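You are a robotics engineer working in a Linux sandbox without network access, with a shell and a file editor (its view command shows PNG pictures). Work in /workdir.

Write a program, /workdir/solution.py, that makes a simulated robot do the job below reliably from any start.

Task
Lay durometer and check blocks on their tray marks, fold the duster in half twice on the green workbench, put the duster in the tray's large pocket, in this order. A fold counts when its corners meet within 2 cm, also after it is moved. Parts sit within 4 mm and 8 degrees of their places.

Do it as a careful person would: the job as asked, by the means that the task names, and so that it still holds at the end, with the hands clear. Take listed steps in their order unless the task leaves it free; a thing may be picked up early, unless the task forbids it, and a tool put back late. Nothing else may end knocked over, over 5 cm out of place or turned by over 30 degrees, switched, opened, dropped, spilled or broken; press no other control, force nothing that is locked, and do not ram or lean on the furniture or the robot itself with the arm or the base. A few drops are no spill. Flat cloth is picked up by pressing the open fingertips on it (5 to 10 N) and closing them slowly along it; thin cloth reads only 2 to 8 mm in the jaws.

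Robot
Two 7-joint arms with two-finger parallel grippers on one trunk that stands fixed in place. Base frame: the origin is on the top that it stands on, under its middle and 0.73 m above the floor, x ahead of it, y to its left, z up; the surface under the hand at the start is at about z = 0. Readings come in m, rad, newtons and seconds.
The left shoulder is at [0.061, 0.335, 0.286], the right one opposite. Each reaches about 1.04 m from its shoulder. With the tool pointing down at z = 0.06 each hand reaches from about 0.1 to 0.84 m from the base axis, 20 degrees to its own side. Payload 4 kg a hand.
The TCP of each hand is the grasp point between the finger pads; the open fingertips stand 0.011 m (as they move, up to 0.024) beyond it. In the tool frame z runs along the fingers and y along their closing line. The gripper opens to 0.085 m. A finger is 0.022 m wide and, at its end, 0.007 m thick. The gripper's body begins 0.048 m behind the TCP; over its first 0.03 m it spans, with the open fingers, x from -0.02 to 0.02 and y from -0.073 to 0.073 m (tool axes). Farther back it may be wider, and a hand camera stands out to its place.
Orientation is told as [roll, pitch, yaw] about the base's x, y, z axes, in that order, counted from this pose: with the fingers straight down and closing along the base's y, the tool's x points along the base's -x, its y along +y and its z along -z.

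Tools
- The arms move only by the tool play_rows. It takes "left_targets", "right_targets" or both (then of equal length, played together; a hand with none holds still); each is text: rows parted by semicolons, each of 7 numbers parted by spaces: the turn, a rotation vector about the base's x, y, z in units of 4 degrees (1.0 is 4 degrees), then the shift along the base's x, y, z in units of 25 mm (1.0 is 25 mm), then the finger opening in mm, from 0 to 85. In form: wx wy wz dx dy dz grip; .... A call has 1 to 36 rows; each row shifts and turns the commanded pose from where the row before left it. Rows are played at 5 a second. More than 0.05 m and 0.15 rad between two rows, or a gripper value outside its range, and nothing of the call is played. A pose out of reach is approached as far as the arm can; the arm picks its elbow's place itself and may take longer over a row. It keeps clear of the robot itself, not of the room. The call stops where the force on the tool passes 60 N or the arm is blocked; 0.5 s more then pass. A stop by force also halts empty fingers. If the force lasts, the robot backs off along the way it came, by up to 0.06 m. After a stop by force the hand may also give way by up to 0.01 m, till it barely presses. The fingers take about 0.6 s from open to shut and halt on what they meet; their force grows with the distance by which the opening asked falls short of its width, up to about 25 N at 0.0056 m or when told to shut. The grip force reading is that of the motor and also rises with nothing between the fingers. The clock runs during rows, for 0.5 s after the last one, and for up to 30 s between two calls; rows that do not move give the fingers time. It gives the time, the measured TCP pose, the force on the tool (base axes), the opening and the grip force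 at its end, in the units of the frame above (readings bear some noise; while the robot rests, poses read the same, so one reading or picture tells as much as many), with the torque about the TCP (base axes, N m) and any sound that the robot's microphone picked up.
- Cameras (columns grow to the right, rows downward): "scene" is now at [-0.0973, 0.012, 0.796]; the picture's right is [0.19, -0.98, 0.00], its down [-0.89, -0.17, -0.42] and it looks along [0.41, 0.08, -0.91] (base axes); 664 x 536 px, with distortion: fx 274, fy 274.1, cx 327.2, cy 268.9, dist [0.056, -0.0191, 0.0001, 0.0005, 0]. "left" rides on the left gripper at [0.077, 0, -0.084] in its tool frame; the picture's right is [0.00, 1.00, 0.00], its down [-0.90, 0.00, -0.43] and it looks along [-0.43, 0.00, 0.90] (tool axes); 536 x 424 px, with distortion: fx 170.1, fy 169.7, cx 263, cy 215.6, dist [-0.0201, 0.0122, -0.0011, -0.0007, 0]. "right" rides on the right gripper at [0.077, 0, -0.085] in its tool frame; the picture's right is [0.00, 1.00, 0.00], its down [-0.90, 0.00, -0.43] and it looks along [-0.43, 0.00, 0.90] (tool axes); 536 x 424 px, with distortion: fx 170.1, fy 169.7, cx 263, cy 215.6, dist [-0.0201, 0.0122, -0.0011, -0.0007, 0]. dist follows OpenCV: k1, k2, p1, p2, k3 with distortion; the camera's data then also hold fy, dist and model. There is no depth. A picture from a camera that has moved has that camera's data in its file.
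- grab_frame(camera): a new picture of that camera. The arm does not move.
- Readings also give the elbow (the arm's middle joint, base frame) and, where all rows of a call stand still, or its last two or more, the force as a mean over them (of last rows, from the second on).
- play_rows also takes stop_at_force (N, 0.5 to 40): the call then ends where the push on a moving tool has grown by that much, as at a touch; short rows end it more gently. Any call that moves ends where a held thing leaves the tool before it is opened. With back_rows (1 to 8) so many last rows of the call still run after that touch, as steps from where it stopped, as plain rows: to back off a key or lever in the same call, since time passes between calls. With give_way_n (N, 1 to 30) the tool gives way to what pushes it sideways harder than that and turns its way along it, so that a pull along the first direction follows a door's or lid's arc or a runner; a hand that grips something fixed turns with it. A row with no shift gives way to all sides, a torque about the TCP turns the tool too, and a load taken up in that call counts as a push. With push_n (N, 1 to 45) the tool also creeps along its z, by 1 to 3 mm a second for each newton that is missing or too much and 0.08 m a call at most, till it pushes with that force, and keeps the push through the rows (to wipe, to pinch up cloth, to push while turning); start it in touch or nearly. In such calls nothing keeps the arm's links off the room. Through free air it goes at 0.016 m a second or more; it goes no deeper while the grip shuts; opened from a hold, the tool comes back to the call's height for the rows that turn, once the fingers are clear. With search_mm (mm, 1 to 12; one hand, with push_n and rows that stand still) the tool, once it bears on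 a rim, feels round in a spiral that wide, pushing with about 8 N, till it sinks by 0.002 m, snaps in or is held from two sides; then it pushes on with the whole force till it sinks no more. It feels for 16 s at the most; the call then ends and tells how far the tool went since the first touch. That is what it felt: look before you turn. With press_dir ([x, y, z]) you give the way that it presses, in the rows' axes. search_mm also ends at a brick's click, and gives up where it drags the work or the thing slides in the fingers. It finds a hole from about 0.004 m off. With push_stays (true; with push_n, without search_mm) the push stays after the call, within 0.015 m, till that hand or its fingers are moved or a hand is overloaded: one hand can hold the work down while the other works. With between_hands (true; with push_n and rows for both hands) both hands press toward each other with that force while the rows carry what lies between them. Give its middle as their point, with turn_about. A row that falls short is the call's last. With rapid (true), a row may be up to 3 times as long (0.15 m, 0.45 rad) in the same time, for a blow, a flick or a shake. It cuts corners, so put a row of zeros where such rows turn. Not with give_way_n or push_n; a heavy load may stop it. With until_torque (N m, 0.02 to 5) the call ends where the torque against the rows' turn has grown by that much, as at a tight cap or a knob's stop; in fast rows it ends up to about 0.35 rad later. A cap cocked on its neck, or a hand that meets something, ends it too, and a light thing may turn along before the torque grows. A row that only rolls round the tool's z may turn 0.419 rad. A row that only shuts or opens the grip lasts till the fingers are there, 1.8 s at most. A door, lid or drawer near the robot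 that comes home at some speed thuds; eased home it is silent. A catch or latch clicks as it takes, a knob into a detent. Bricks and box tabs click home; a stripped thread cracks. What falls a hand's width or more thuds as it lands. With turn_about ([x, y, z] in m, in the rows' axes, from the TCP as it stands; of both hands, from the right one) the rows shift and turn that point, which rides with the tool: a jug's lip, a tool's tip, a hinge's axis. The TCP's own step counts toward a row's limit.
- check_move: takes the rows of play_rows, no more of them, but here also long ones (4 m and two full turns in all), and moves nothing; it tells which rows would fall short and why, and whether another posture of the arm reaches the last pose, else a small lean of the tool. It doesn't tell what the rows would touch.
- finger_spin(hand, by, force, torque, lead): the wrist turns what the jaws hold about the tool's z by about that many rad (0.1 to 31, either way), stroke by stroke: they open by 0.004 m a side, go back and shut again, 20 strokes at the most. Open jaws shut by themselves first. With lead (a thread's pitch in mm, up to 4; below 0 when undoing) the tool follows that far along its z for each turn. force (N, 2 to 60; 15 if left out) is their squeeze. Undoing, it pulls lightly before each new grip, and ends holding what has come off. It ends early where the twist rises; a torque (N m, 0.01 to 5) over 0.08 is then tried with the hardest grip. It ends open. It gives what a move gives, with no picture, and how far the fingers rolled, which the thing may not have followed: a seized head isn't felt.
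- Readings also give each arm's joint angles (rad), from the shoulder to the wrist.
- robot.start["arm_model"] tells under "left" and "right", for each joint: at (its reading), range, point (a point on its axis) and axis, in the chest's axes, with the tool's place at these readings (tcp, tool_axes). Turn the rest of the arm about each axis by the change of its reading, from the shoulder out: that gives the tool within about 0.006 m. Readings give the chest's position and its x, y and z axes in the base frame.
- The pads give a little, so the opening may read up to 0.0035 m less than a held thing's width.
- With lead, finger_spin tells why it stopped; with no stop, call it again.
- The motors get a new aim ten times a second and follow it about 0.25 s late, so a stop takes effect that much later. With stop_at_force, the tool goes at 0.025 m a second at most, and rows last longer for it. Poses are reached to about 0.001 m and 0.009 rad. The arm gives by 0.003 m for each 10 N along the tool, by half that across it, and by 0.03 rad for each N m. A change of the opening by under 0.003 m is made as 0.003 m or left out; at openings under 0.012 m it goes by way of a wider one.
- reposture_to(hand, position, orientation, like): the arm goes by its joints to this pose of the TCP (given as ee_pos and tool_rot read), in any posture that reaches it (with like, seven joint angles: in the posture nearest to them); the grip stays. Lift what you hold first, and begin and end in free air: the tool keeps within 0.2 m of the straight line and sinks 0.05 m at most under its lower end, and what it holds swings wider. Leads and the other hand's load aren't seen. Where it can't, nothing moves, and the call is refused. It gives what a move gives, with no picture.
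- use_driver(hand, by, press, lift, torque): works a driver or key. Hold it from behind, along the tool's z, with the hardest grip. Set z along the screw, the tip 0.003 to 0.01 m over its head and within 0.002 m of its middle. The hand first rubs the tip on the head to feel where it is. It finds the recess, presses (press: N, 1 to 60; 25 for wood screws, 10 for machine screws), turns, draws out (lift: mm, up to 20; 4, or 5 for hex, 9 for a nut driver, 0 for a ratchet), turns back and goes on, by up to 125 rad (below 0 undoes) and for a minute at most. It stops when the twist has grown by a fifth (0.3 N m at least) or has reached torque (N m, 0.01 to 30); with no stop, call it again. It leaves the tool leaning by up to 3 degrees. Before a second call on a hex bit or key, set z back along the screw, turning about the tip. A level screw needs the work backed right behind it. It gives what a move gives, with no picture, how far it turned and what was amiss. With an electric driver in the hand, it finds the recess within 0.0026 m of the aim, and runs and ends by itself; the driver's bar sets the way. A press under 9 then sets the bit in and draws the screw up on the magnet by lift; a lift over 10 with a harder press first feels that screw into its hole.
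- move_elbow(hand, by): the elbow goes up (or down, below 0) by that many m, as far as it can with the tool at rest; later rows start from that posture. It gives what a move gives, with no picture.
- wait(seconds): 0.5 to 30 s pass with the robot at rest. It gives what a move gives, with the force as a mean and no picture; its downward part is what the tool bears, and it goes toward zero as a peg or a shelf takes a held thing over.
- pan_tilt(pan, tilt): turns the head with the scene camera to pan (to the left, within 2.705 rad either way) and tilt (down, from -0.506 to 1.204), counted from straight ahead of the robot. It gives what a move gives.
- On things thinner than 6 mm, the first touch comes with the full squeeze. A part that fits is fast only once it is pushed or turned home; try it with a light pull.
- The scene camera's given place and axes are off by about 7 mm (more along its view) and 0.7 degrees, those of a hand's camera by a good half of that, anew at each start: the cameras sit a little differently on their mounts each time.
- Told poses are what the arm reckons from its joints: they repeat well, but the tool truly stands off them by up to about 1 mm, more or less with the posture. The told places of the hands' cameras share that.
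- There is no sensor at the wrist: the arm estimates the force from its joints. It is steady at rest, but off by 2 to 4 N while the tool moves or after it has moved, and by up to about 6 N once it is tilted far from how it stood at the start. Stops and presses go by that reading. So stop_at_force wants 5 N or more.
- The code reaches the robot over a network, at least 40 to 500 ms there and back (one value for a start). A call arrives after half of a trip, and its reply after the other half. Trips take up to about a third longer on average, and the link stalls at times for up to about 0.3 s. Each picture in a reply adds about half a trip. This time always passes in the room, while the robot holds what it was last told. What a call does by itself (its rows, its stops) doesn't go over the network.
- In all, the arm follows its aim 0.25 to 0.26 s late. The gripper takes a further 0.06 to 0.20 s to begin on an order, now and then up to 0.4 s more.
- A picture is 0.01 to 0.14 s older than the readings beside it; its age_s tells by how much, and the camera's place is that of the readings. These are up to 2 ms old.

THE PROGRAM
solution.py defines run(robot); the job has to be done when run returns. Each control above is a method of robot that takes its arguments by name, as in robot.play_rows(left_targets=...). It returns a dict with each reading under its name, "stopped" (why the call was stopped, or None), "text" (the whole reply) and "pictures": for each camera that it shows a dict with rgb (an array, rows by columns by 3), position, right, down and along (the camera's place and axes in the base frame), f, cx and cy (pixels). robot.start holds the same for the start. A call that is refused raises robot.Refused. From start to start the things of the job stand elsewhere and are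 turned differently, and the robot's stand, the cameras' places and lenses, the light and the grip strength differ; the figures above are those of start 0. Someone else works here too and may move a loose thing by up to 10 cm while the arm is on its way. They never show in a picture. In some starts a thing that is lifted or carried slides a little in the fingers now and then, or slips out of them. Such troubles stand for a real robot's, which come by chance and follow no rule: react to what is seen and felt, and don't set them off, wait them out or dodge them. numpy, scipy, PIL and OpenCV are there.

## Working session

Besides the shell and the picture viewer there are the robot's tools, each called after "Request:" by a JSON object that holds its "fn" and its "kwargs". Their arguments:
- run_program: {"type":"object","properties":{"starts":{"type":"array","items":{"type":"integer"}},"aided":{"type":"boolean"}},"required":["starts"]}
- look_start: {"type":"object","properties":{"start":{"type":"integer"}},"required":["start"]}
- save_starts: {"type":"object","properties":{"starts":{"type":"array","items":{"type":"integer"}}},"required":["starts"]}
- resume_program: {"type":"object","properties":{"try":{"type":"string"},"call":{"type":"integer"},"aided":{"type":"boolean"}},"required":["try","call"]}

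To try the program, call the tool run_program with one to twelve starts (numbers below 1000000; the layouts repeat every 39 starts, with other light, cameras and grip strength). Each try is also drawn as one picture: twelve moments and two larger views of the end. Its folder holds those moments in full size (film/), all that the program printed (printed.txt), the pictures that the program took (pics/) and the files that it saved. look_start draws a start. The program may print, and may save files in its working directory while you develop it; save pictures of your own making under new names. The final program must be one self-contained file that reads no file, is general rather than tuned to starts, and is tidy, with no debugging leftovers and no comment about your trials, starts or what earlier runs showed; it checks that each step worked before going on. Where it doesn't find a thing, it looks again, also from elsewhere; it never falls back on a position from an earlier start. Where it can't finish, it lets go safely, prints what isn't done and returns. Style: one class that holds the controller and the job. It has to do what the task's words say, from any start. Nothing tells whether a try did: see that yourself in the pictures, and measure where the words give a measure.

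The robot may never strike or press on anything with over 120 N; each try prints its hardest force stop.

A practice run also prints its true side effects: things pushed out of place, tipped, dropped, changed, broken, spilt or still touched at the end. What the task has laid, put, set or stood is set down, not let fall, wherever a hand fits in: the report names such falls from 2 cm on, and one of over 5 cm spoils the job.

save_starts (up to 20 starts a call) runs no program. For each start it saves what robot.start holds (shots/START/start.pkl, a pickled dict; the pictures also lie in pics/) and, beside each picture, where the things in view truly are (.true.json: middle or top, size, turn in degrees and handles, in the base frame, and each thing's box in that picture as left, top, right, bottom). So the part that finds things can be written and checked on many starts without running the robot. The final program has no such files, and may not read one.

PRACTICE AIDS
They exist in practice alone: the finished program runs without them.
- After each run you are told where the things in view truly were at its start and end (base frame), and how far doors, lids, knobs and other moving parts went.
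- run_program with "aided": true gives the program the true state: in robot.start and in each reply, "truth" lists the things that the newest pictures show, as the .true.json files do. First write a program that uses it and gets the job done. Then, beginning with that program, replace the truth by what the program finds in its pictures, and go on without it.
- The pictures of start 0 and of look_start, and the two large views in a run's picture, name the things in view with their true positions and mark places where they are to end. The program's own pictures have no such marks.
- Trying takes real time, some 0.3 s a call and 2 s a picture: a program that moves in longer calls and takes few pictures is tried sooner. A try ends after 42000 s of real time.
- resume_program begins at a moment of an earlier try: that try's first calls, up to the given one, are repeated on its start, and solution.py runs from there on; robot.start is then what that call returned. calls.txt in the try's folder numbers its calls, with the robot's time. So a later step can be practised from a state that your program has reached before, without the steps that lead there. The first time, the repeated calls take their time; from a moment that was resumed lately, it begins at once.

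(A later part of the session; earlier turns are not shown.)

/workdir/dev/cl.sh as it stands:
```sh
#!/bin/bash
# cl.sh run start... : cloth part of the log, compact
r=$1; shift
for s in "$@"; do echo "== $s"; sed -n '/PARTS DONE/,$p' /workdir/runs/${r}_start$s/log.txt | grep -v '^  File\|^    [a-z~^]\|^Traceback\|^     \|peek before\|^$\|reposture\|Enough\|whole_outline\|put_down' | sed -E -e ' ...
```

```bash
cd /workdir; W=250 X='gather\|tauten\|examine' dev/cl.sh 052 81 86
```

```text
== 81
PARTS DONE 253.4 676.9077544212341
258 find_far_edge [] 0.6205 [0.62]
262 outline_in_tray [view42] view42 (438 -240 14) (325 -144 1) (362 -191 50) (364 -315 1) top 0.061 gaps 21(37 -47 49) max 77
267 sheet S((339 -240) (198 147) a51 b(26 12 39 30) E0.24) view44 (438 -240 14) (325 -144 1) (362 -191 50) (364 -315 1) top 0.061 gaps 21(37 -47 49) max 77
   corner C(394 -141 in-114 a119 b6)
   corner C(439 -240 in163 a107 b7)
286 trail C(431 -154 in-105 a0 b0) 
293 sheet S((390 -304) (241 235) a33 b(2 68 15 69) E0.40) view47 (360 -301 15) (300 -367 3) (394 -162 2) (424 -137 1) top 0.04 gaps 32(30 25 -1) max 39
311 trail C(416 -55 in-99 a0 b0) 
352 drape [C(416 -55 in-99 a0 b0)] 
374 sheet S((366 -186) (330 328) a0 b(3 39 9 2) E0.97) view52 (204 -344 6) (252 -64 16) (527 -19 1) (529 -351 5) top 0.02 gaps  max 0
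   corner C(528 -23 in-135 a89 b4)
   corner C(532 -351 in135 a91 b1)
374 spread_out [] -> {l:[0.528, -0.023] r:[0.532, -0.351]} 
384 push_out [{l:[0.528, -0.023] r:[0.532, -0.351]}] 
385 overhang [left [0.621, -0.021]] -> [0.642, -0.016] view53 (318 -337 7) (372 -57 16) (637 -17 -20) (637 -350 -17) top 0.02
385 overhang [right [0.621, -0.351]] -> [0.643, -0.35] view54 (318 -337 7) (372 -57 16) (637 -17 -20) (637 -350 -17) top 0.02
392 clamp [0.3300] -> [-0.1831 0.2830 {l:0.0060 r:0.0070}] l(638 -20 16) w1.5 r(637 -347 14) w1.5
   lead l(640 -20 51) w1.5 r(640 -345 53) w1.5 q7 0.4 1.0
   lead l(663 -21 357) w1.5 r(659 -345 358) w1.5 q7 0.9 1.4
   lead l(392 -21 167) w1.5 r(392 -345 168) w1.5 q7 1.0 2.3
   lead l(513 -21 97) w1.5 r(513 -345 98) w1.5 q7 0.7 1.5
   corner C(586 -26 in-135 a102 b7)
   corner C(582 -344 in133 a96 b3)
403 lower_corners [[-0.1831 0.2830 {l:0.0060 r:0.0070}] -0.0350 1] -> {l:[0.586, -0.026] r:[0.582, -0.344]} view56 (583 -343 1) (589 -28 5) (521 -26 101) (516 -344 100) top 0.101
407 peek landed view57 (583 -344 1) (590 -24 2) (594 -35 26) (583 -337 28) top 0.028  gaps 21(4 -11 24) 30(0 7 27) max 27 l(584 -32 26) w1.5 r(580 -337 28) w1.5
410 lay_on [[-0.1831 0.2830 {l:0.0060 r:0.0070}] {l:[0.586, -0.026] r:[0.582, -0.344]} 1 0.0100 [0.8000 0.0000 0.1000] 16.0000] 
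410 fold_sheet [] 
415 sheet S((510 -183) (165 332) a-2 b(8 5 1 1) E0.50) view58 (583 -344 1) (592 -25 1) (597 -28 1) (586 -349 6) top 0.008 gaps 21(5 -3 0) 30(3 -5 5) max 7
430 overhang [left [0.621, -0.104]] -> [0.645, -0.107] view59 (639 -110 -14) (320 -108 1) (324 -103 1) (645 -106 -12) top 0.009
430 overhang [right [0.621, -0.269]] -> [0.648, -0.271] view60 (639 -110 -14) (320 -108 1) (324 -103 1) (645 -106 -12) top 0.009
438 clamp [0.1650] -> [-0.1886 0.1130 {l:0.0090 r:0.0120}] l(638 -112 16) w2.0 r(638 -266 15) w2.0
   lead l(388 -118 108) w2.0 r(385 -259 107) w2.0 q7 1.7 2.7
   corner C(321 -105 in-46 a92 b5)
   corner C(317 -268 in46 a92 b2)
443 lower_corners [[-0.1886 0.1130 {l:0.0090 r:0.0120}] -0.3010 -1] -> {l:[0.321, -0.105] r:[0.317, -0.268]} view62 (378 -124 112) (319 -108 1) (320 -103 1) (381 -120 115) top 0.115
446 peek landed view63 (324 -123 34) (317 -109 1) (318 -105 2) (326 -119 39) top 0.039  gaps 10(-7 14 -33) 20(-6 18 -32) 21(1 4 1) 30(2 4 5) 31(9 -10 38) 32(8 -14 37) max 40 l(335 -119 33) w2.4 r(332 -253 33) w2.0
450 lay_on [[-0.1886 0.1130 {l:0.0090 r:0.0120}] {l:[0.321, -0.105] r:[0.317, -0.268]} -1 0.0110 [0.6500 2.4000 0.5000] 30.0000] 
450 fold_strip [] 
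456 part [view64 durometer P(516.3 89.0 a0.0 z11)] -> P(518.1 89.5 a88.4 z11) err [ 0.1 -0.5] yaw -0.6 z 0.023 tilt 0
456 part [view64 blue P(516.5 241.0 a0.0 z11)] -> P(517.0 241.4 a90.0 z11) err [-0.   0.4] yaw 0.0 z 0.021 tilt 0
456 find_tray_by_parts [] P(410.7 143.6 a90.4 z0)[[0.41, 0.145, 0.015]]
460 sheet S((391 -188) (167 170) a1 b(1 6 4 1) E0.26) view65 (309 -111 5) (314 -111 1) (315 -106 1) (305 -107 1) top 0.017 gaps 10(5 0 -4) 20(6 5 -4) 21(1 5 0) 30(-4 4 -4) 31(-9 4 0) 32(-10 -1 0) max 10
476 overhang [left [0.621, -0.105]] -> [0.645, -0.103] view66 (641 -107 -4) (638 -113 -11) (641 -114 -13) (639 -104 -14) top 0.017
476 overhang [right [0.621, -0.27]] -> [0.646, -0.267] view67 (641 -107 -4) (638 -113 -11) (641 -114 -13) (639 -104 -14) top 0.017
483 clamp [0.1650] -> [-0.1850 0.1130 {l:0.0090 r:0.0100}] l(638 -108 18) w3.2 r(638 -263 13) w6.5
   lead l(582 -113 217) w2.7 r(582 -257 216) w5.6 q7 0.8 1.4
   lead l(298 217 236) w2.7 r(300 71 236) w5.6 q7 1.3 1.3
   lead l(358 216 117) w2.7 r(360 73 118) w6.0 q7 1.0 1.1
495 peek landed view68 (450 209 41) (450 206 33) (453 206 34) (453 211 44) top 0.045  gaps 10(0 -3 -8) 20(3 -3 -7) 21(3 0 1) 30(3 2 3) 31(3 5 11) 32(0 5 10) max 12 l(444 212 42) w3.2 r(445 76 41) w6.0
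499 lay_on [[0.1433 0.1130 {l:0.0090 r:0.0100}] {l:[0.45, 0.226] r:[0.45, 0.061]} 1 0.0200 [0.5500 0.0000 0.1000] 24.0000] 
504 outline_in_tray [view69] -> E0.24 view69 (464 220 13) (455 220 11) (462 219 10) (466 226 9) top 0.038 gaps 10(-9 0 -2) 20(-2 -1 -3) 21(7 -1 -1) 30(2 6 -4) 31(11 6 -2) 32(4 7 -1) max 12 S((385 152) (157 164) a-4 b(10 4 7 1) E0.24) out -0.004
504 lift_in [] 
done 507.5 2240.425662279129
== 86
PARTS DONE 228.4 652.065176486969
232 find_far_edge [] 0.5210 [0.52]
235 outline_in_tray [view49] view49 (373 22 11) (369 170 22) (337 142 10) (275 -35 1) top 0.061 gaps 21(-32 -28 -12) max 44
240 sheet S((291 69) (199 145) a43 b(22 16 15 8) E0.26) view51 (373 22 11) (369 170 22) (337 142 10) (275 -35 1) top 0.061 gaps 21(-32 -28 -12) max 44
   corner C(367 175 in-107 a138 b48)
   corner C(404 85 in-175 a96 b13)
260 trail C(374 -61 in-93 a0 b0) 
293 drape [C(374 -61 in-93 a0 b0)] 
313 sheet S((311 -65) (297 233) a-6 b(24 8 3 34) E0.62) view56 (143 -160 1) (200 65 10) (419 33 4) (472 -161 1) top 0.036 gaps  max 0
   corner C(444 33 in-133 a103 b6)
   corner C(470 -158 in140 a91 b2)
313 best_side [E0.62] 
330 trail C(428 -7 in-100 a0 b0) 
365 drape [C(428 -7 in-100 a0 b0)] 
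384 sheet S((312 -21) (325 322) a-3 b(8 67 6 3) E0.92) view61 (481 130 1) (238 64 2) (150 -168 15) (464 -189 17) top 0.034 gaps  max 0
   corner C(477 126 in-137 a94 b4)
   corner C(468 -194 in131 a89 b1)
384 spread_out [] -> {l:[0.477, 0.126] r:[0.468, -0.194]} 
392 push_out [{l:[0.477, 0.126] r:[0.468, -0.194]}] 
393 overhang [left [0.521, 0.135]] -> [0.539, 0.138] view62 (531 133 -30) (308 61 1) (223 -173 12) (547 -187 -6) top 0.034
393 overhang [right [0.521, -0.195]] -> [0.546, -0.19] view63 (531 133 -30) (308 61 1) (223 -173 12) (547 -187 -6) top 0.034
397 push_out [{l:[0.539, 0.138] r:[0.546, -0.19]}] 
398 overhang [left [0.521, 0.135]] -> [0.544, 0.136] view64 (535 129 -36) (317 61 1) (228 -172 12) (543 -193 -20) top 0.034
398 overhang [right [0.521, -0.195]] -> [0.546, -0.194] view65 (535 129 -36) (317 61 1) (228 -172 12) (543 -193 -20) top 0.034
404 clamp [0.3300] -> [-0.0290 0.2790 {l:0.0080 r:0.0100}] l(538 133 13) w1.1 r(538 -190 13) w1.6
   lead l(541 132 52) w1.1 r(541 -189 52) w1.6 q7 1.1 0.6
   lead l(563 132 358) w1.1 r(563 -189 357) w1.6 q7 1.3 1.0
   lead l(292 132 167) w1.1 r(292 -190 166) w1.6 q7 2.0 1.2
   lead l(413 131 97) w1.1 r(413 -189 97) w1.6 q7 1.4 0.8
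   corner C(520 106 in-140 a100 b5)
   corner C(491 -212 in130 a95 b3)
414 lower_corners [[-0.0290 0.2790 {l:0.0080 r:0.0100}] -0.0350 1] -> {l:[0.52, 0.106] r:[0.491, -0.212]} view67 (410 111 85) (521 106 5) (491 -212 1) (419 -182 97) top 0.097
417 peek landed view68 (514 81 11) (521 107 6) (493 -212 1) (492 -201 23) top 0.023  gaps 10(7 26 -5) 32(-1 11 22) max 27 l(517 98 28) w1.1 r(485 -206 27) w1.6
420 lay_on [[-0.0290 0.2790 {l:0.0080 r:0.0100}] {l:[0.52, 0.106] r:[0.491, -0.212]} 1 0.0100 [0.8000 0.0000 0.1000] 16.0000] 
420 fold_sheet [] 
424 sheet S((426 -45) (165 331) a-5 b(6 3 3 5) E0.50) view69 (512 93 11) (521 107 5) (493 -212 1) (490 -209 10) top 0.017 gaps 10(9 14 -6) 32(-3 3 9) max 17
438 overhang [left [0.521, 0.053]] -> [0.544, 0.051] view70 (236 42 11) (223 50 6) (538 48 -20) (546 45 -3) top 0.017
438 overhang [right [0.521, -0.112]] -> [0.546, -0.113] view71 (236 42 11) (223 50 6) (538 48 -20) (546 45 -3) top 0.017
444 clamp [0.1650] -> [-0.0315 0.1130 {l:0.0080 r:0.0100}] l(537 46 16) w2.4 r(538 -110 14) w2.7
   lead l(287 39 107) w2.4 r(287 -102 108) w2.7 q7 2.6 1.4
   corner C(277 52 in-113 a28 b92)
   corner C(216 -113 in43 a90 b2)
449 lower_corners [[-0.0315 0.1130 {l:0.0080 r:0.0100}] -0.3010 -1] view73 (239 42 9) (226 50 6) (276 31 112) (277 30 107) top 0.112
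449 fold_strip [] SETBACK its near end does not lie flat 
  SHORT t 452.2 None []
  SHORT t 458.3 None []
465 outline_in_tray [view74] view74 (243 36 6) (235 46 6) (295 42 8) (296 35 6) top 0.039 gaps 10(-8 10 0) 20(52 6 2) 21(60 -4 2) 30(53 -1 0) 31(61 -11 0) 32(1 -7 -2) max 61
469 sheet S((326 -39) (196 166) a-1 b(1 8 1 10) E0.30) view76 (243 36 6) (235 46 6) (295 42 8) (296 35 6) top 0.039 gaps 10(-8 10 0) 20(52 6 2) 21(60 -4 2) 30(53 -1 0) 31(61 -11 0) 32(1 -7 -2) max 61
   corner C(425 41 in-135 a90 b3)
   corner C(413 -118 in132 a94 b7)
486 trail C(371 -64 in-92 a0 b0) 
511 drape [C(371 -64 in-92 a0 b0)] SETBACK no other corner shows 
526 outline_in_tray [view80] view80 (320 -192 1) (338 -170 32) (351 -7 8) (335 -67 21) top 0.036 gaps 10(18 22 31) 32(-16 -60 13) max 63
530 sheet S((308 -76) (107 311) a-17 b(7 56 36 14) E0.25) view82 (320 -192 1) (338 -170 32) (351 -7 8) (335 -67 21) top 0.036 gaps 10(18 22 31) 32(-16 -60 13) max 63
   corner C(386 73 in-122 a50 b21)
   corner C(278 -234 in73 a29 b96)
548 trail C(332 -73 in-85 a0 b0) 
584 drape [C(332 -73 in-85 a0 b0)] 
604 sheet S((312 -26) (327 326) a-2 b(8 22 6 8) E0.96) view87 (141 -175 4) (161 127 1) (484 126 1) (462 -185 12) top 0.018 gaps  max 0
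   corner C(479 121 in-139 a102 b3)
   corner C(463 -191 in131 a93 b5)
604 spread_out [] -> {l:[0.479, 0.121] r:[0.463, -0.191]} 
611 push_out [{l:[0.479, 0.121] r:[0.463, -0.191]}] 
612 overhang [left [0.521, 0.135]] -> [0.538, 0.134] view88 (223 -185 5) (227 118 1) (520 128 -31) (532 -183 -25) top 0.018
612 overhang [right [0.521, -0.195]] SETBACK it is not in sight 
612 clamp [0.3300] SETBACK it is not in sight 
612 fold_sheet [] SETBACK it is not in sight 
618 outline_in_tray [view90] view90 (223 -185 5) (227 118 1) (520 128 -31) (532 -183 -25) top 0.018 gaps  max 0
622 sheet S((371 -29) (295 325) a-0 b(4 20 5 0) E0.87) view92 (223 -185 5) (227 118 1) (520 128 -31) (532 -183 -25) top 0.018 gaps  max 0
   corner C(518 129 in-138 a92 b1)
   corner C(519 -190 in137 a91 b1)
622 spread_out [] -> {l:[0.518, 0.129] r:[0.519, -0.19]} 
629 push_out [{l:[0.518, 0.129] r:[0.519, -0.19]}] 
631 overhang [left [0.521, 0.135]] -> [0.546, 0.138] view93 (254 -183 5) (259 119 1) (514 119 -60) (522 -181 -59) top 0.018
631 overhang [right [0.521, -0.195]] -> [0.541, -0.193] view94 (254 -183 5) (259 119 1) (514 119 -60) (522 -181 -59) top 0.018
642 overhang [left [0.521, 0.135]] -> [0.549, 0.135] view95 (254 -183 6) (260 119 1) (520 125 -61) (522 -181 -60) top 0.018
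642 overhang [right [0.521, -0.195]] -> [0.54, -0.193] view96 (254 -183 6) (260 119 1) (520 125 -61) (522 -181 -60) top 0.018
647 push_out [{l:[0.549, 0.135] r:[0.54, -0.193]}] 
648 overhang [left [0.521, 0.135]] -> [0.548, 0.135] view97 (263 -190 5) (263 116 1) (518 127 -61) (526 -182 -64) top 0.018
648 overhang [right [0.521, -0.195]] -> [0.543, -0.195] view98 (263 -190 5) (263 116 1) (518 127 -61) (526 -182 -64) top 0.018
660 overhang [left [0.521, 0.135]] -> [0.546, 0.135] view99 (264 -190 6) (263 116 1) (511 119 -61) (525 -178 -61) top 0.018
660 overhang [right [0.521, -0.195]] -> [0.545, -0.191] view100 (264 -190 6) (263 116 1) (511 119 -61) (525 -178 -61) top 0.018
666 clamp [0.3300] -> [-0.0280 0.2750 {l:0.0100 r:0.0090}] l(538 132 12) w1.9 r(538 -188 13) w1.6
   lead l(540 131 52) w1.9 r(541 -187 52) w1.6 q7 1.3 0.4
   lead l(564 131 358) w1.9 r(563 -187 358) w1.6 q7 1.6 0.8
   lead l(293 131 168) w1.9 r(293 -187 167) w1.6 q7 2.7 0.9
   lead l(413 131 97) w1.9 r(413 -187 97) w1.6 q7 1.8 0.5
   corner None
   corner C(435 -191 in119 a66 b20)
675 lower_corners [[-0.0280 0.2750 {l:0.0100 r:0.0090}] -0.0350 1] view102 (440 -189 5) (404 102 27) (385 130 54) (413 -173 38) top 0.093
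   lead l(563 131 358) w1.9 r(563 -187 358) w1.6 q7 1.6 0.8
    _lead(j, *a, **k); log('   lead', hands(j), 'q7 %.1f %.1f' % tuple(j.state[h + '_joint angles'][6] for h in HANDS))
    _convey(j, *a, **k)
done 678.8 3851.163038253784
```

```bash
cd /workdir; W=230 X='gather\|tauten\|examine\|outline_in_tray\|^    _' dev/cl.sh 052 114 58 40 | sed -E 's/ top [0-9.]+//; s/gaps  max 0//; s/lower_corners \[\[[^]]*\] [-0-9. ]*\]/lower/; s/lay_on \[.*/lay_on/'
```

```text
== 114
PARTS DONE 275.4 775.1701953411102
280 find_far_edge [] 0.5710 [0.57]
289 sheet S((337 -306) (170 151) a45 b(16 16 12 5) E0.24) view48 (441 -325 16) (369 -231 1) (379 -225 1) (302 -401 1) gaps 21(10 6 0) max 11
   corner C(341 -208 in-84 a83 b23)
   corner C(446 -301 in175 a74 b32)
307 trail C(374 -210 in-94 a0 b0) 
312 sheet S((385 -331) (117 211) a-11 b(21 7 9 28) E0.23) view50 (423 -340 47) (278 -372 23) (369 -204 1) (436 -232 21) gaps 32(67 -28 20) max 75
330 trail C(374 -174 in-93 a0 b0) 
338 sheet S((376 -311) (118 262) a14 b(10 22 9 43) E0.28) view53 (327 -262 1) (296 -217 1) (334 -437 11) (413 -428 21) gaps 10(-31 45 0) max 54
361 trail C(461 -234 in-119 a0 b0) 
368 sheet S((386 -331) (131 215) a-4 b(1 37 5 28) E0.25) view56 (322 -265 1) (276 -410 1) (370 -220 5) (450 -276 1) gaps 20(48 45 4) max 65
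377 sheet S((386 -331) (130 214) a-4 b(0 37 4 29) E0.25) view59 (322 -265 1) (276 -410 1) (370 -220 5) (450 -276 1) gaps 20(48 45 4) max 65
   corner C(457 -228 in-133 a79 b9)
   corner C(409 -433 in120 a115 b9)
397 trail C(467 -114 in-109 a0 b0) 
436 drape [C(467 -114 in-109 a0 b0)] 
458 sheet S((358 -208) (265 323) a11 b(14 12 4 2) E0.80) view64 (446 -20 1) (527 -340 1) (259 -375 2) (220 -146 16) 
   corner C(450 -37 in-128 a104 b1)
   corner C(525 -337 in146 a94 b4)
458 best_side [E0.80] 
477 trail C(374 -99 in-92 a0 b0) 
520 drape [C(374 -99 in-92 a0 b0)] 
542 sheet S((350 -228) (320 327) a-1 b(10 30 23 13) E0.94) view69 (209 -359 31) (492 -377 27) (504 -69 1) (224 -123 15) 
   corner C(503 -71 in-133 a90 b8)
   corner C(497 -386 in130 a103 b8)
542 spread_out [] -> {l:[0.503, -0.071] r:[0.497, -0.386]} 
552 push_out [{l:[0.503, -0.071] r:[0.497, -0.386]}] 
554 overhang [left [0.571, -0.071]] -> [0.589, -0.074] view70 (286 -400 3) (602 -376 7) (575 -78 -29) (317 -129 11)
554 overhang [right [0.571, -0.401]] -> [0.583, -0.404] view71 (286 -400 3) (602 -376 7) (575 -78 -29) (317 -129 11)
561 push_out [{l:[0.589, -0.074] r:[0.583, -0.404]}] 
562 overhang [left [0.571, -0.071]] -> [0.591, -0.072] view72 (302 -402 3) (598 -386 -40) (576 -73 -37) (328 -130 11)
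562 overhang [right [0.571, -0.401]] -> [0.606, -0.403] view73 (302 -402 3) (598 -386 -40) (576 -73 -37) (328 -130 11)
569 clamp [0.3300] -> [-0.2373 0.2800 {l:0.0050 r:0.0200}] l(589 -75 14) w1.5 r(589 -400 13) w1.5
   lead l(592 -76 52) w1.5 r(592 -398 53) w1.5 q7 0.6 0.7
   lead l(614 -76 356) w1.5 r(608 -397 358) w1.5 q7 0.9 1.0
   lead l(343 -76 167) w1.5 r(343 -398 168) w1.5 q7 1.2 1.4
   lead l(464 -76 97) w1.5 r(464 -397 98) w1.5 q7 0.8 0.9
   corner C(505 -86 in-137 a99 b2)
   corner C(504 -405 in126 a78 b16)
580 lower view75 (505 -405 4) (488 -363 86) (439 -88 59) (507 -84 5)
   lead l(614 -76 358) w1.5 r(608 -398 358) w1.5 q7 0.9 1.0
   lead l(343 -76 167) w1.5 r(344 -398 168) w1.5 q7 1.2 1.5
   lead l(464 -76 97) w1.5 r(464 -398 98) w1.5 q7 0.8 0.9
   corner C(506 -83 in-136 a98 b1)
   corner C(511 -404 in131 a84 b11)
591 lower -> {l:[0.506, -0.083] r:[0.511, -0.404]} view77 (511 -405 2) (488 -362 88) (439 -88 59) (509 -82 6)
594 peek landed view78 (512 -405 2) (523 -370 3) (469 -98 3) (509 -80 7)  gaps 10(11 35 1) 32(40 18 4) max 44 l(505 -90 33) w1.5 r(497 -397 29) w1.5
599 lay_on
599 fold_sheet [] 
603 sheet S((439 -245) (148 335) a1 b(5 2 2 9) E0.45) view79 (511 -405 2) (524 -358 1) (469 -94 6) (508 -81 7) gaps 10(13 47 -1) 32(39 13 1) max 48
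619 overhang [left [0.571, -0.153]] -> [0.59, -0.161] view80 (588 -165 -14) (550 -153 1) (282 -202 5) (267 -164 7)
619 overhang [right [0.571, -0.318]] -> [0.598, -0.307] view81 (588 -165 -14) (550 -153 1) (282 -202 5) (267 -164 7)
629 push_out [{l:[0.59, -0.161] r:[0.598, -0.307]}] 
633 overhang [left [0.571, -0.153]] -> [0.585, -0.157] view82 (580 -164 -31) (580 -152 1) (290 -200 5) (274 -161 7)
633 overhang [right [0.571, -0.318]] -> [0.593, -0.306] view83 (580 -164 -31) (580 -152 1) (290 -200 5) (274 -161 7)
643 push_out [{l:[0.585, -0.157] r:[0.593, -0.306]}] 
648 overhang [left [0.571, -0.153]] -> [0.598, -0.16] view84 (576 -168 -46) (585 -157 -22) (302 -192 5) (288 -153 7)
648 overhang [right [0.571, -0.318]] -> [0.596, -0.308] view85 (576 -168 -46) (585 -157 -22) (302 -192 5) (288 -153 7)
655 clamp [0.1650] -> [-0.2343 0.0970 {l:0.0120 r:0.0100}] l(589 -164 16) w2.4 r(588 -305 12) w4.5
   lead l(337 -171 108) w2.4 r(338 -298 107) w2.4 q7 1.8 1.9
   corner C(325 -151 in-102 a5 b603)
   corner C(307 -303 in89 a2 b1109)
660 lower view87 (356 -177 79) (333 -170 117) (300 -193 4) (284 -154 7)
660 fold_strip [] SETBACK its near end does not lie flat 
  SHORT t 663.6 None ['left hand out of reach, approached as far as the arm can: row 8 (row 8: the arm would meet the other arm; short by 0.005 m and 0.052 rad)']
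  SHORT t 672.3 None []
684 sheet S((384 -217) (183 160) a10 b(2 5 11 15) E0.26) view90 (392 -170 52) (350 -170 27) (301 -192 5) (280 -157 7) gaps 10(-42 0 -25) 21(-49 -22 -22) 31(-70 13 -20) 32(-21 35 2) max 73
   corner C(457 -122 in-123 a95 b1)
   corner C(475 -272 in143 a109 b7)
702 trail C(452 -228 in-116 a0 b0) 
707 sheet S((397 -336) (142 205) a7 b(2 6 9 25) E0.27) view92 (294 -372 1) (328 -345 1) (340 -257 1) (312 -252 10) gaps 10(34 27 0) 32(-28 5 9) max 43
727 trail C(371 -132 in-92 a0 b0) 
done 727.4 3955.3923654556274
== 58
PARTS DONE 175.6 463.5417206287384
180 find_far_edge [] 0.5705 [0.57]
189 sheet S((255 -15) (181 131) a42 b(7 5 26 1) E0.21) view40 (334 -56 29) (305 46 1) (306 67 1) (232 -103 1) gaps 21(1 21 0) max 21
   corner C(284 88 in-96 a95 b13)
   corner C(365 -2 in-158 a93 b17)
209 trail C(254 -156 in-65 a0 b0) 
218 sheet S((362 -282) (178 290) a9 b(9 3 40 56) E0.40) view43 (247 -146 1) (446 -153 14) (425 -263 7) (316 -347 1) 
237 trail C(383 -15 in-94 a0 b0) 
273 drape [C(383 -15 in-94 a0 b0)] 
295 sheet S((362 -31) (323 276) a-3 b(4 24 46 4) E0.80) view48 (517 -179 1) (258 -107 5) (223 41 9) (528 83 2) 
   corner C(524 117 in-132 a83 b3)
   corner C(512 -177 in130 a90 b6)
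295 best_side [E0.80] -> {l:C(523 118 in-138 a90 b36) r:C(512 -177 in130 a90 b6)} 
324 sheet S((342 -23) (321 284) a5 b(10 40 4 5) E0.81) view51 (187 -171 8) (513 -152 1) (480 90 1) (209 72 2) 
   corner C(491 120 in-134 a97 b5)
   corner C(511 -146 in139 a92 b4)
324 best_side [E0.81] -> {l:C(475 126 in-130 a90 b58) r:C(511 -146 in139 a92 b4)} 
356 sheet S((335 8) (322 319) a0 b(7 60 13 4) E0.88) view55 (498 -151 2) (183 -133 20) (208 56 13) (490 168 1) 
   corner C(488 166 in-134 a97 b5)
   corner C(496 -147 in136 a93 b5)
356 spread_out [] -> {l:[0.488, 0.166] r:[0.496, -0.147]} 
364 push_out [{l:[0.488, 0.166] r:[0.496, -0.147]}] 
366 overhang [left [0.571, 0.135]] -> [0.599, 0.116] view56 (578 -189 -29) (281 -172 17) (311 22 10) (599 124 -3)
366 overhang [right [0.571, -0.195]] -> [0.585, -0.195] view57 (578 -189 -29) (281 -172 17) (311 22 10) (599 124 -3)
371 push_out [{l:[0.599, 0.116] r:[0.585, -0.195]}] 
373 overhang [left [0.571, 0.135]] -> [0.599, 0.124] view58 (579 -178 -40) (294 -177 16) (315 19 10) (599 133 -4)
373 overhang [right [0.571, -0.195]] -> [0.589, -0.188] view59 (579 -178 -40) (294 -177 16) (315 19 10) (599 133 -4)
378 push_out [{l:[0.599, 0.124] r:[0.589, -0.188]}] 
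380 overhang [left [0.571, 0.135]] -> [0.6, 0.125] view60 (573 -176 -48) (304 -181 17) (321 15 10) (600 135 -4)
380 overhang [right [0.571, -0.195]] -> [0.588, -0.187] view61 (573 -176 -48) (304 -181 17) (321 15 10) (600 135 -4)
385 push_out [{l:[0.6, 0.125] r:[0.588, -0.187]}] 
386 overhang [left [0.571, 0.135]] -> [0.601, 0.126] view62 (571 -170 -60) (316 -187 18) (326 8 10) (601 136 -4)
386 overhang [right [0.571, -0.195]] -> [0.591, -0.188] view63 (571 -170 -60) (316 -187 18) (326 8 10) (601 136 -4)
393 clamp [0.3300] -> [-0.0310 0.2630 {l:0.0150 r:0.0050}] l(588 123 12) w1.6 r(588 -184 16) w2.0
   lead l(591 121 52) w1.6 r(591 -184 54) w2.0 q7 1.0 0.5
   lead l(613 122 358) w1.6 r(613 -183 358) w2.0 q7 1.3 0.9
   lead l(343 122 168) w1.6 r(343 -184 168) w2.0 q7 2.1 1.0
   lead l(463 121 97) w1.6 r(464 -184 98) w2.0 q7 1.4 0.6
   corner C(523 108 in-141 a101 b8)
   corner C(485 -200 in107 a58 b25)
403 lower view65 (437 -160 57) (491 -199 1) (524 111 3) (475 128 109)
   lead l(613 122 357) w1.6 r(612 -184 359) w2.0 q7 1.3 0.9
   lead l(343 121 168) w1.6 r(342 -184 168) w2.0 q7 2.2 1.0
   lead l(464 121 97) w1.6 r(463 -183 98) w2.0 q7 1.5 0.6
   corner C(523 110 in-141 a100 b6)
   corner C(485 -203 in105 a55 b25)
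413 lower view67 (436 -159 58) (490 -202 1) (523 112 3) (474 129 108)
   lead l(613 122 358) w1.6 r(613 -184 359) w2.0 q7 1.3 0.9
   lead l(343 122 167) w1.6 r(342 -183 168) w2.0 q7 2.2 1.1
   lead l(463 122 97) w1.6 r(463 -183 99) w2.0 q7 1.5 0.7
   corner C(522 111 in-141 a99 b5)
   corner C(484 -203 in106 a57 b23)
423 lower view69 (436 -159 58) (489 -203 1) (522 113 3) (473 129 108)
423 fold_sheet [] SETBACK its lower corners do not lie flat 
439 sheet S((395 -37) (218 327) a-5 b(2 4 2 11) E0.68) view72 (299 -160 1) (483 -205 1) (519 115 2) (341 132 2) 
   corner C(515 115 in-139 a91 b2)
   corner C(481 -202 in126 a91 b13)
439 best_side [E0.68] -> {l:C(516 115 in-143 a90 b13) r:C(481 -202 in126 a91 b13)} 
469 sheet S((359 -30) (331 330) a3 b(6 7 34 5) E0.99) view75 (530 -189 1) (239 -161 25) (193 121 10) (518 140 1) 
   corner C(513 138 in-131 a92 b4)
   corner C(529 -184 in139 a93 b2)
469 spread_out [] -> {l:[0.513, 0.138] r:[0.529, -0.184]} 
477 push_out [{l:[0.513, 0.138] r:[0.529, -0.184]}] 
478 overhang [left [0.571, 0.135]] -> [0.592, 0.134] view76 (580 -196 -28) (311 -158 25) (271 125 10) (580 133 -31)
478 overhang [right [0.571, -0.195]] -> [0.586, -0.195] view77 (580 -196 -28) (311 -158 25) (271 125 10) (580 133 -31)
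483 push_out [{l:[0.592, 0.134] r:[0.586, -0.195]}] 
485 overhang [left [0.571, 0.135]] -> [0.597, 0.134] view78 (579 -193 -41) (324 -162 25) (279 121 10) (585 133 -34)
485 overhang [right [0.571, -0.195]] -> [0.589, -0.196] view79 (579 -193 -41) (324 -162 25) (279 121 10) (585 133 -34)
490 push_out [{l:[0.597, 0.134] r:[0.589, -0.196]}] 
492 overhang [left [0.571, 0.135]] -> [0.596, 0.135] view80 (570 -191 -49) (333 -166 25) (283 116 10) (583 135 -38)
492 overhang [right [0.571, -0.195]] -> [0.587, -0.197] view81 (570 -191 -49) (333 -166 25) (283 116 10) (583 135 -38)
497 push_out [{l:[0.596, 0.135] r:[0.587, -0.197]}] 
498 overhang [left [0.571, 0.135]] -> [0.593, 0.134] view82 (567 -187 -63) (344 -171 25) (288 111 10) (575 135 -45)
498 overhang [right [0.571, -0.195]] -> [0.59, -0.197] view83 (567 -187 -63) (344 -171 25) (288 111 10) (575 135 -45)
504 push_out [{l:[0.593, 0.134] r:[0.59, -0.197]}] 
504 clamp [0.3300] SETBACK its corners were not caught 
504 fold_sheet [] SETBACK its corners were not caught 
514 sheet S((439 -37) (274 331) a4 b(2 7 38 10) E0.81) view86 (570 -187 -68) (354 -172 25) (293 108 10) (573 137 -49) 
   corner C(567 138 in-131 a90 b2)
   corner C(576 -191 in138 a92 b2)
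514 spread_out [] -> {l:[0.567, 0.138] r:[0.576, -0.191]} 
523 push_out [{l:[0.567, 0.138] r:[0.576, -0.191]}] 
524 overhang [left [0.571, 0.135]] -> [0.597, 0.132] view87 (566 -191 -94) (377 -170 25) (324 111 10) (569 132 -81)
524 overhang [right [0.571, -0.195]] -> [0.596, -0.203] view88 (566 -191 -94) (377 -170 25) (324 111 10) (569 132 -81)
531 clamp [0.3300] -> [-0.0355 0.2840 {l:0.0110 r:0.0100}] l(588 129 12) w1.2 r(587 -200 12) w1.2
   lead l(590 128 52) w1.2 r(591 -198 52) w1.2 q7 1.2 0.3
   lead l(613 128 357) w1.2 r(612 -198 358) w1.2 q7 1.5 0.8
   lead l(342 127 168) w1.2 r(342 -198 167) w1.2 q7 2.5 0.7
   lead l(463 127 96) w1.2 r(462 -198 97) w1.2 q7 1.6 0.3
   corner C(479 113 in-100 a30 b83)
541 lower SETBACK it is not in sight 
541 fold_sheet [] SETBACK it is not in sight 
558 sheet S((393 -41) (168 332) a0 b(9 1 1 18) E0.51) view93 (398 -200 6) (465 -200 1) (481 114 2) (376 130 8) gaps 10(67 0 -5) max 67
   corner C(476 116 in-137 a98 b2)
   corner C(464 -195 in132 a99 b11)
558 best_side [E0.51] -> {l:C(474 117 in-139 a90 b21) r:C(464 -195 in132 a99 b11)} 
589 sheet S((361 -20) (327 328) a4 b(5 32 33 4) E0.96) view96 (535 -176 1) (239 -153 23) (219 94 31) (512 154 1) 
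   corner C(508 153 in-130 a93 b4)
   corner C(533 -170 in140 a95 b2)
589 spread_out [] -> {l:[0.508, 0.153] r:[0.533, -0.17]} 
598 push_out [{l:[0.508, 0.153] r:[0.533, -0.17]}] 
599 overhang [left [0.571, 0.135]] -> [0.592, 0.135] view97 (585 -197 -24) (306 -155 24) (282 122 23) (576 131 -32)
599 overhang [right [0.571, -0.195]] -> [0.59, -0.196] view98 (585 -197 -24) (306 -155 24) (282 122 23) (576 131 -32)
604 push_out [{l:[0.592, 0.135] r:[0.59, -0.196]}] 
606 overhang [left [0.571, 0.135]] -> [0.597, 0.136] view99 (585 -195 -33) (316 -157 24) (288 120 22) (580 131 -35)
606 overhang [right [0.571, -0.195]] -> [0.592, -0.195] view100 (585 -195 -33) (316 -157 24) (288 120 22) (580 131 -35)
613 clamp [0.3300] -> [-0.0295 0.2800 {l:0.0110 r:0.0060}] l(588 133 12) w1.6 r(588 -192 12) w1.6
   lead l(591 132 52) w1.6 r(591 -190 52) w1.6 q7 1.3 0.3
   lead l(613 132 358) w1.6 r(613 -190 358) w1.6 q7 1.6 0.8
   lead l(344 132 166) w1.6 r(343 -190 167) w1.6 q7 2.6 0.8
   lead l(463 131 96) w1.6 r(463 -190 97) w1.6 q7 1.7 0.4
   corner C(528 119 in-138 a99 b6)
   corner C(506 -188 in124 a95 b13)
624 lower view102 (458 -182 88) (506 -190 1) (529 121 6) (463 112 87)
   lead l(613 131 357) w1.6 r(613 -190 358) w1.6 q7 1.6 0.8
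done 627.9 3318.803730726242
== 40
PARTS DONE 485.3 1335.6618900299072
489 find_far_edge [] 0.6210 [0.62]
502 sheet S((366 -37) (212 247) a-30 b(14 65 61 2) E0.40) view99 (504 -29 34) (387 47 1) (287 72 1) (396 -197 1) 
   corner C(514 -24 in-179 a125 b27)
   corner C(398 -194 in111 a85 b6)
520 trail C(266 -69 in-73 a0 b0) 
559 drape [C(266 -69 in-73 a0 b0)] 
582 sheet S((330 -8) (320 285) a21 b(64 65 11 14) E0.68) view104 (392 30 1) (204 76 5) (223 -187 9) (526 -69 1) 
   corner None
   corner C(525 -70 in161 a92 b8)
582 best_side [E0.68] -> {l:C(525 -70 in161 a92 b8) r:C(227 -186 in70 a90 b23)} 
614 sheet S((370 -37) (329 330) a-2 b(2 33 15 6) E0.99) view107 (538 124 1) (526 -202 1) (203 -184 1) (249 94 17) 
   corner C(538 122 in-136 a92 b1)
   corner C(527 -201 in135 a91 b4)
614 spread_out [] -> {l:[0.538, 0.122] r:[0.527, -0.201]} 
623 push_out [{l:[0.538, 0.122] r:[0.527, -0.201]}] 
625 overhang [left [0.621, 0.135]] -> [0.644, 0.134] view108 (639 135 -20) (624 -189 -23) (324 -186 1) (361 93 15)
625 overhang [right [0.621, -0.195]] -> [0.637, -0.197] view109 (639 135 -20) (624 -189 -23) (324 -186 1) (361 93 15)
630 push_out [{l:[0.644, 0.134] r:[0.637, -0.197]}] 
632 overhang [left [0.621, 0.135]] -> [0.64, 0.133] view110 (631 135 -32) (619 -189 -31) (335 -190 1) (368 90 14)
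632 overhang [right [0.621, -0.195]] -> [0.637, -0.197] view111 (631 135 -32) (619 -189 -31) (335 -190 1) (368 90 14)
637 push_out [{l:[0.64, 0.133] r:[0.637, -0.197]}] 
638 overhang [left [0.621, 0.135]] -> [0.644, 0.134] view112 (633 137 -38) (613 -186 -41) (347 -192 1) (376 88 15)
638 overhang [right [0.621, -0.195]] -> [0.638, -0.196] view113 (633 137 -38) (613 -186 -41) (347 -192 1) (376 88 15)
644 push_out [{l:[0.644, 0.134] r:[0.638, -0.196]}] 
645 overhang [left [0.621, 0.135]] -> [0.64, 0.134] view114 (624 136 -49) (613 -182 -54) (359 -196 1) (383 85 14)
645 overhang [right [0.621, -0.195]] -> [0.643, -0.195] view115 (624 136 -49) (613 -182 -54) (359 -196 1) (383 85 14)
651 push_out [{l:[0.64, 0.134] r:[0.643, -0.195]}] 
651 clamp [0.3300] SETBACK its corners were not caught 
651 fold_sheet [] SETBACK its corners were not caught 
662 sheet S((490 -35) (267 330) a1 b(1 34 14 4) E0.80) view118 (628 140 -53) (611 -184 -59) (365 -194 1) (392 87 15) 
   corner C(624 133 in-134 a84 b4)
   corner C(624 -194 in137 a90 b3)
662 best_side [E0.80] 
680 trail C(431 -60 in-103 a0 b0) 
717 drape [C(431 -60 in-103 a0 b0)] 
740 sheet S((305 13) (295 323) a30 b(24 94 12 1) E0.73) view124 (300 118 6) (256 -146 5) (512 -51 6) (334 209 1) 
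   corner C(335 207 in-104 a102 b6)
   corner C(514 -51 in166 a90 b2)
740 best_side [E0.73] -> {l:C(334 207 in-102 a90 b19) r:C(514 -51 in166 a90 b2)} 
771 sheet S((372 -32) (329 330) a-1 b(1 37 3 5) E0.99) view127 (537 131 7) (530 -196 5) (206 -185 15) (251 91 9) 
   corner C(538 131 in-135 a89 b1)
   corner C(531 -196 in133 a94 b4)
771 spread_out [] -> {l:[0.538, 0.131] r:[0.531, -0.196]} 
781 push_out [{l:[0.538, 0.131] r:[0.531, -0.196]}] 
783 overhang [left [0.621, 0.135]] -> [0.647, 0.132] view128 (645 132 -16) (627 -191 -27) (322 -190 15) (362 87 9)
783 overhang [right [0.621, -0.195]] -> [0.635, -0.199] view129 (645 132 -16) (627 -191 -27) (322 -190 15) (362 87 9)
788 push_out [{l:[0.647, 0.132] r:[0.635, -0.199]}] 
790 overhang [left [0.621, 0.135]] -> [0.645, 0.134] view130 (638 135 -28) (619 -185 -36) (336 -198 15) (368 82 9)
790 overhang [right [0.621, -0.195]] -> [0.637, -0.198] view131 (638 135 -28) (619 -185 -36) (336 -198 15) (368 82 9)
796 push_out [{l:[0.645, 0.134] r:[0.637, -0.198]}] 
797 overhang [left [0.621, 0.135]] -> [0.646, 0.136] view132 (639 138 -30) (614 -182 -46) (348 -203 15) (373 77 9)
797 overhang [right [0.621, -0.195]] -> [0.64, -0.198] view133 (639 138 -30) (614 -182 -46) (348 -203 15) (373 77 9)
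802 push_out [{l:[0.646, 0.136] r:[0.64, -0.198]}] 
804 overhang [left [0.621, 0.135]] -> [0.648, 0.136] view134 (640 139 -33) (609 -174 -55) (357 -207 15) (378 74 9)
804 overhang [right [0.621, -0.195]] -> [0.641, -0.198] view135 (640 139 -33) (609 -174 -55) (357 -207 15) (378 74 9)
810 clamp [0.3300] -> [-0.0310 0.2830 {l:0.0120 r:0.0050}] l(639 131 18) w2.1 r(638 -195 13) w1.6
   lead l(641 131 53) w2.1 r(641 -193 53) w1.6 q7 1.2 0.3
   lead l(664 131 357) w1.6 r(663 -194 358) w1.6 q7 1.5 0.9
   lead l(394 131 168) w1.6 r(394 -193 168) w1.6 q7 2.6 0.8
   lead l(513 131 98) w1.6 r(514 -193 99) w1.6 q7 1.7 0.4
   corner C(559 105 in-139 a104 b4)
   corner C(542 -211 in110 a58 b24)
822 lower view137 (502 132 89) (490 -156 62) (547 -208 1) (559 107 4)
   lead l(663 131 358) w1.6 r(663 -193 358) w1.6 q7 1.5 0.9
   lead l(393 131 168) w1.6 r(393 -193 168) w1.6 q7 2.6 0.9
   lead l(514 131 98) w2.1 r(514 -194 99) w1.6 q7 1.7 0.5
   corner C(557 104 in-139 a102 b5)
   corner C(539 -213 in109 a54 b26)
832 lower view139 (503 131 89) (490 -157 61) (544 -209 1) (558 107 4)
   lead l(663 131 358) w1.6 r(663 -193 359) w1.6 q7 1.5 0.9
   lead l(393 131 168) w1.6 r(394 -194 168) w1.6 q7 2.6 0.9
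   lead l(514 131 97) w2.1 r(514 -193 98) w1.6 q7 1.7 0.5
   corner C(556 105 in-139 a102 b5)
   corner C(539 -213 in109 a54 b26)
843 lower view141 (503 132 89) (501 -157 57) (542 -210 1) (557 107 4)
843 fold_sheet [] SETBACK its lower corners do not lie flat 
865 sheet S((423 -43) (254 330) a-3 b(8 14 10 7) E0.76) view144 (283 118 27) (316 -153 1) (535 -213 1) (555 109 4) 
   corner C(554 108 in-138 a99 b4)
   corner C(535 -212 in131 a92 b4)
865 best_side [E0.76] -> {l:C(554 108 in-138 a99 b4) r:C(534 -213 in133 a90 b12)} 
894 sheet S((358 -54) (322 329) a-8 b(1 30 2 11) E0.96) view147 (538 87 10) (480 -228 11) (165 -179 8) (251 85 11) 
   corner C(540 88 in-141 a90 b1)
   corner C(483 -234 in125 a97 b4)
894 spread_out [] -> {l:[0.54, 0.088] r:[0.483, -0.234]} 
904 push_out [{l:[0.54, 0.088] r:[0.483, -0.234]}] 
905 overhang [left [0.621, 0.135]] -> [0.646, 0.133] view148 (644 131 -14) (631 -189 -25) (326 -199 14) (363 82 11)
905 overhang [right [0.621, -0.195]] -> [0.639, -0.2] view149 (644 131 -14) (631 -189 -25) (326 -199 14) (363 82 11)
910 push_out [{l:[0.646, 0.133] r:[0.639, -0.2]}] 
912 overhang [left [0.621, 0.135]] -> [0.642, 0.135] view150 (635 134 -26) (629 -183 -36) (336 -202 13) (368 81 11)
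912 overhang [right [0.621, -0.195]] -> [0.639, -0.199] view151 (635 134 -26) (629 -183 -36) (336 -202 13) (368 81 11)
918 push_out [{l:[0.642, 0.135] r:[0.639, -0.199]}] 
919 overhang [left [0.621, 0.135]] -> [0.646, 0.137] view152 (637 138 -31) (623 -182 -45) (347 -203 13) (377 80 11)
919 overhang [right [0.621, -0.195]] -> [0.639, -0.198] view153 (637 138 -31) (623 -182 -45) (347 -203 13) (377 80 11)
925 push_out [{l:[0.646, 0.137] r:[0.639, -0.198]}] 
926 overhang [left [0.621, 0.135]] -> [0.645, 0.136] view154 (634 139 -37) (619 -177 -55) (356 -207 13) (381 78 11)
926 overhang [right [0.621, -0.195]] -> [0.641, -0.198] view155 (634 139 -37) (619 -177 -55) (356 -207 13) (381 78 11)
933 clamp [0.3300] -> [-0.0310 0.2830 {l:0.0090 r:0.0050}] l(638 132 16) w1.6 r(639 -195 12) w1.6
   lead l(640 131 52) w1.6 r(642 -194 52) w1.6 q7 0.6 0.3
   lead l(662 131 358) w1.6 r(664 -193 357) w1.6 q7 1.0 0.9
done 937.5 4417.888671636581
```

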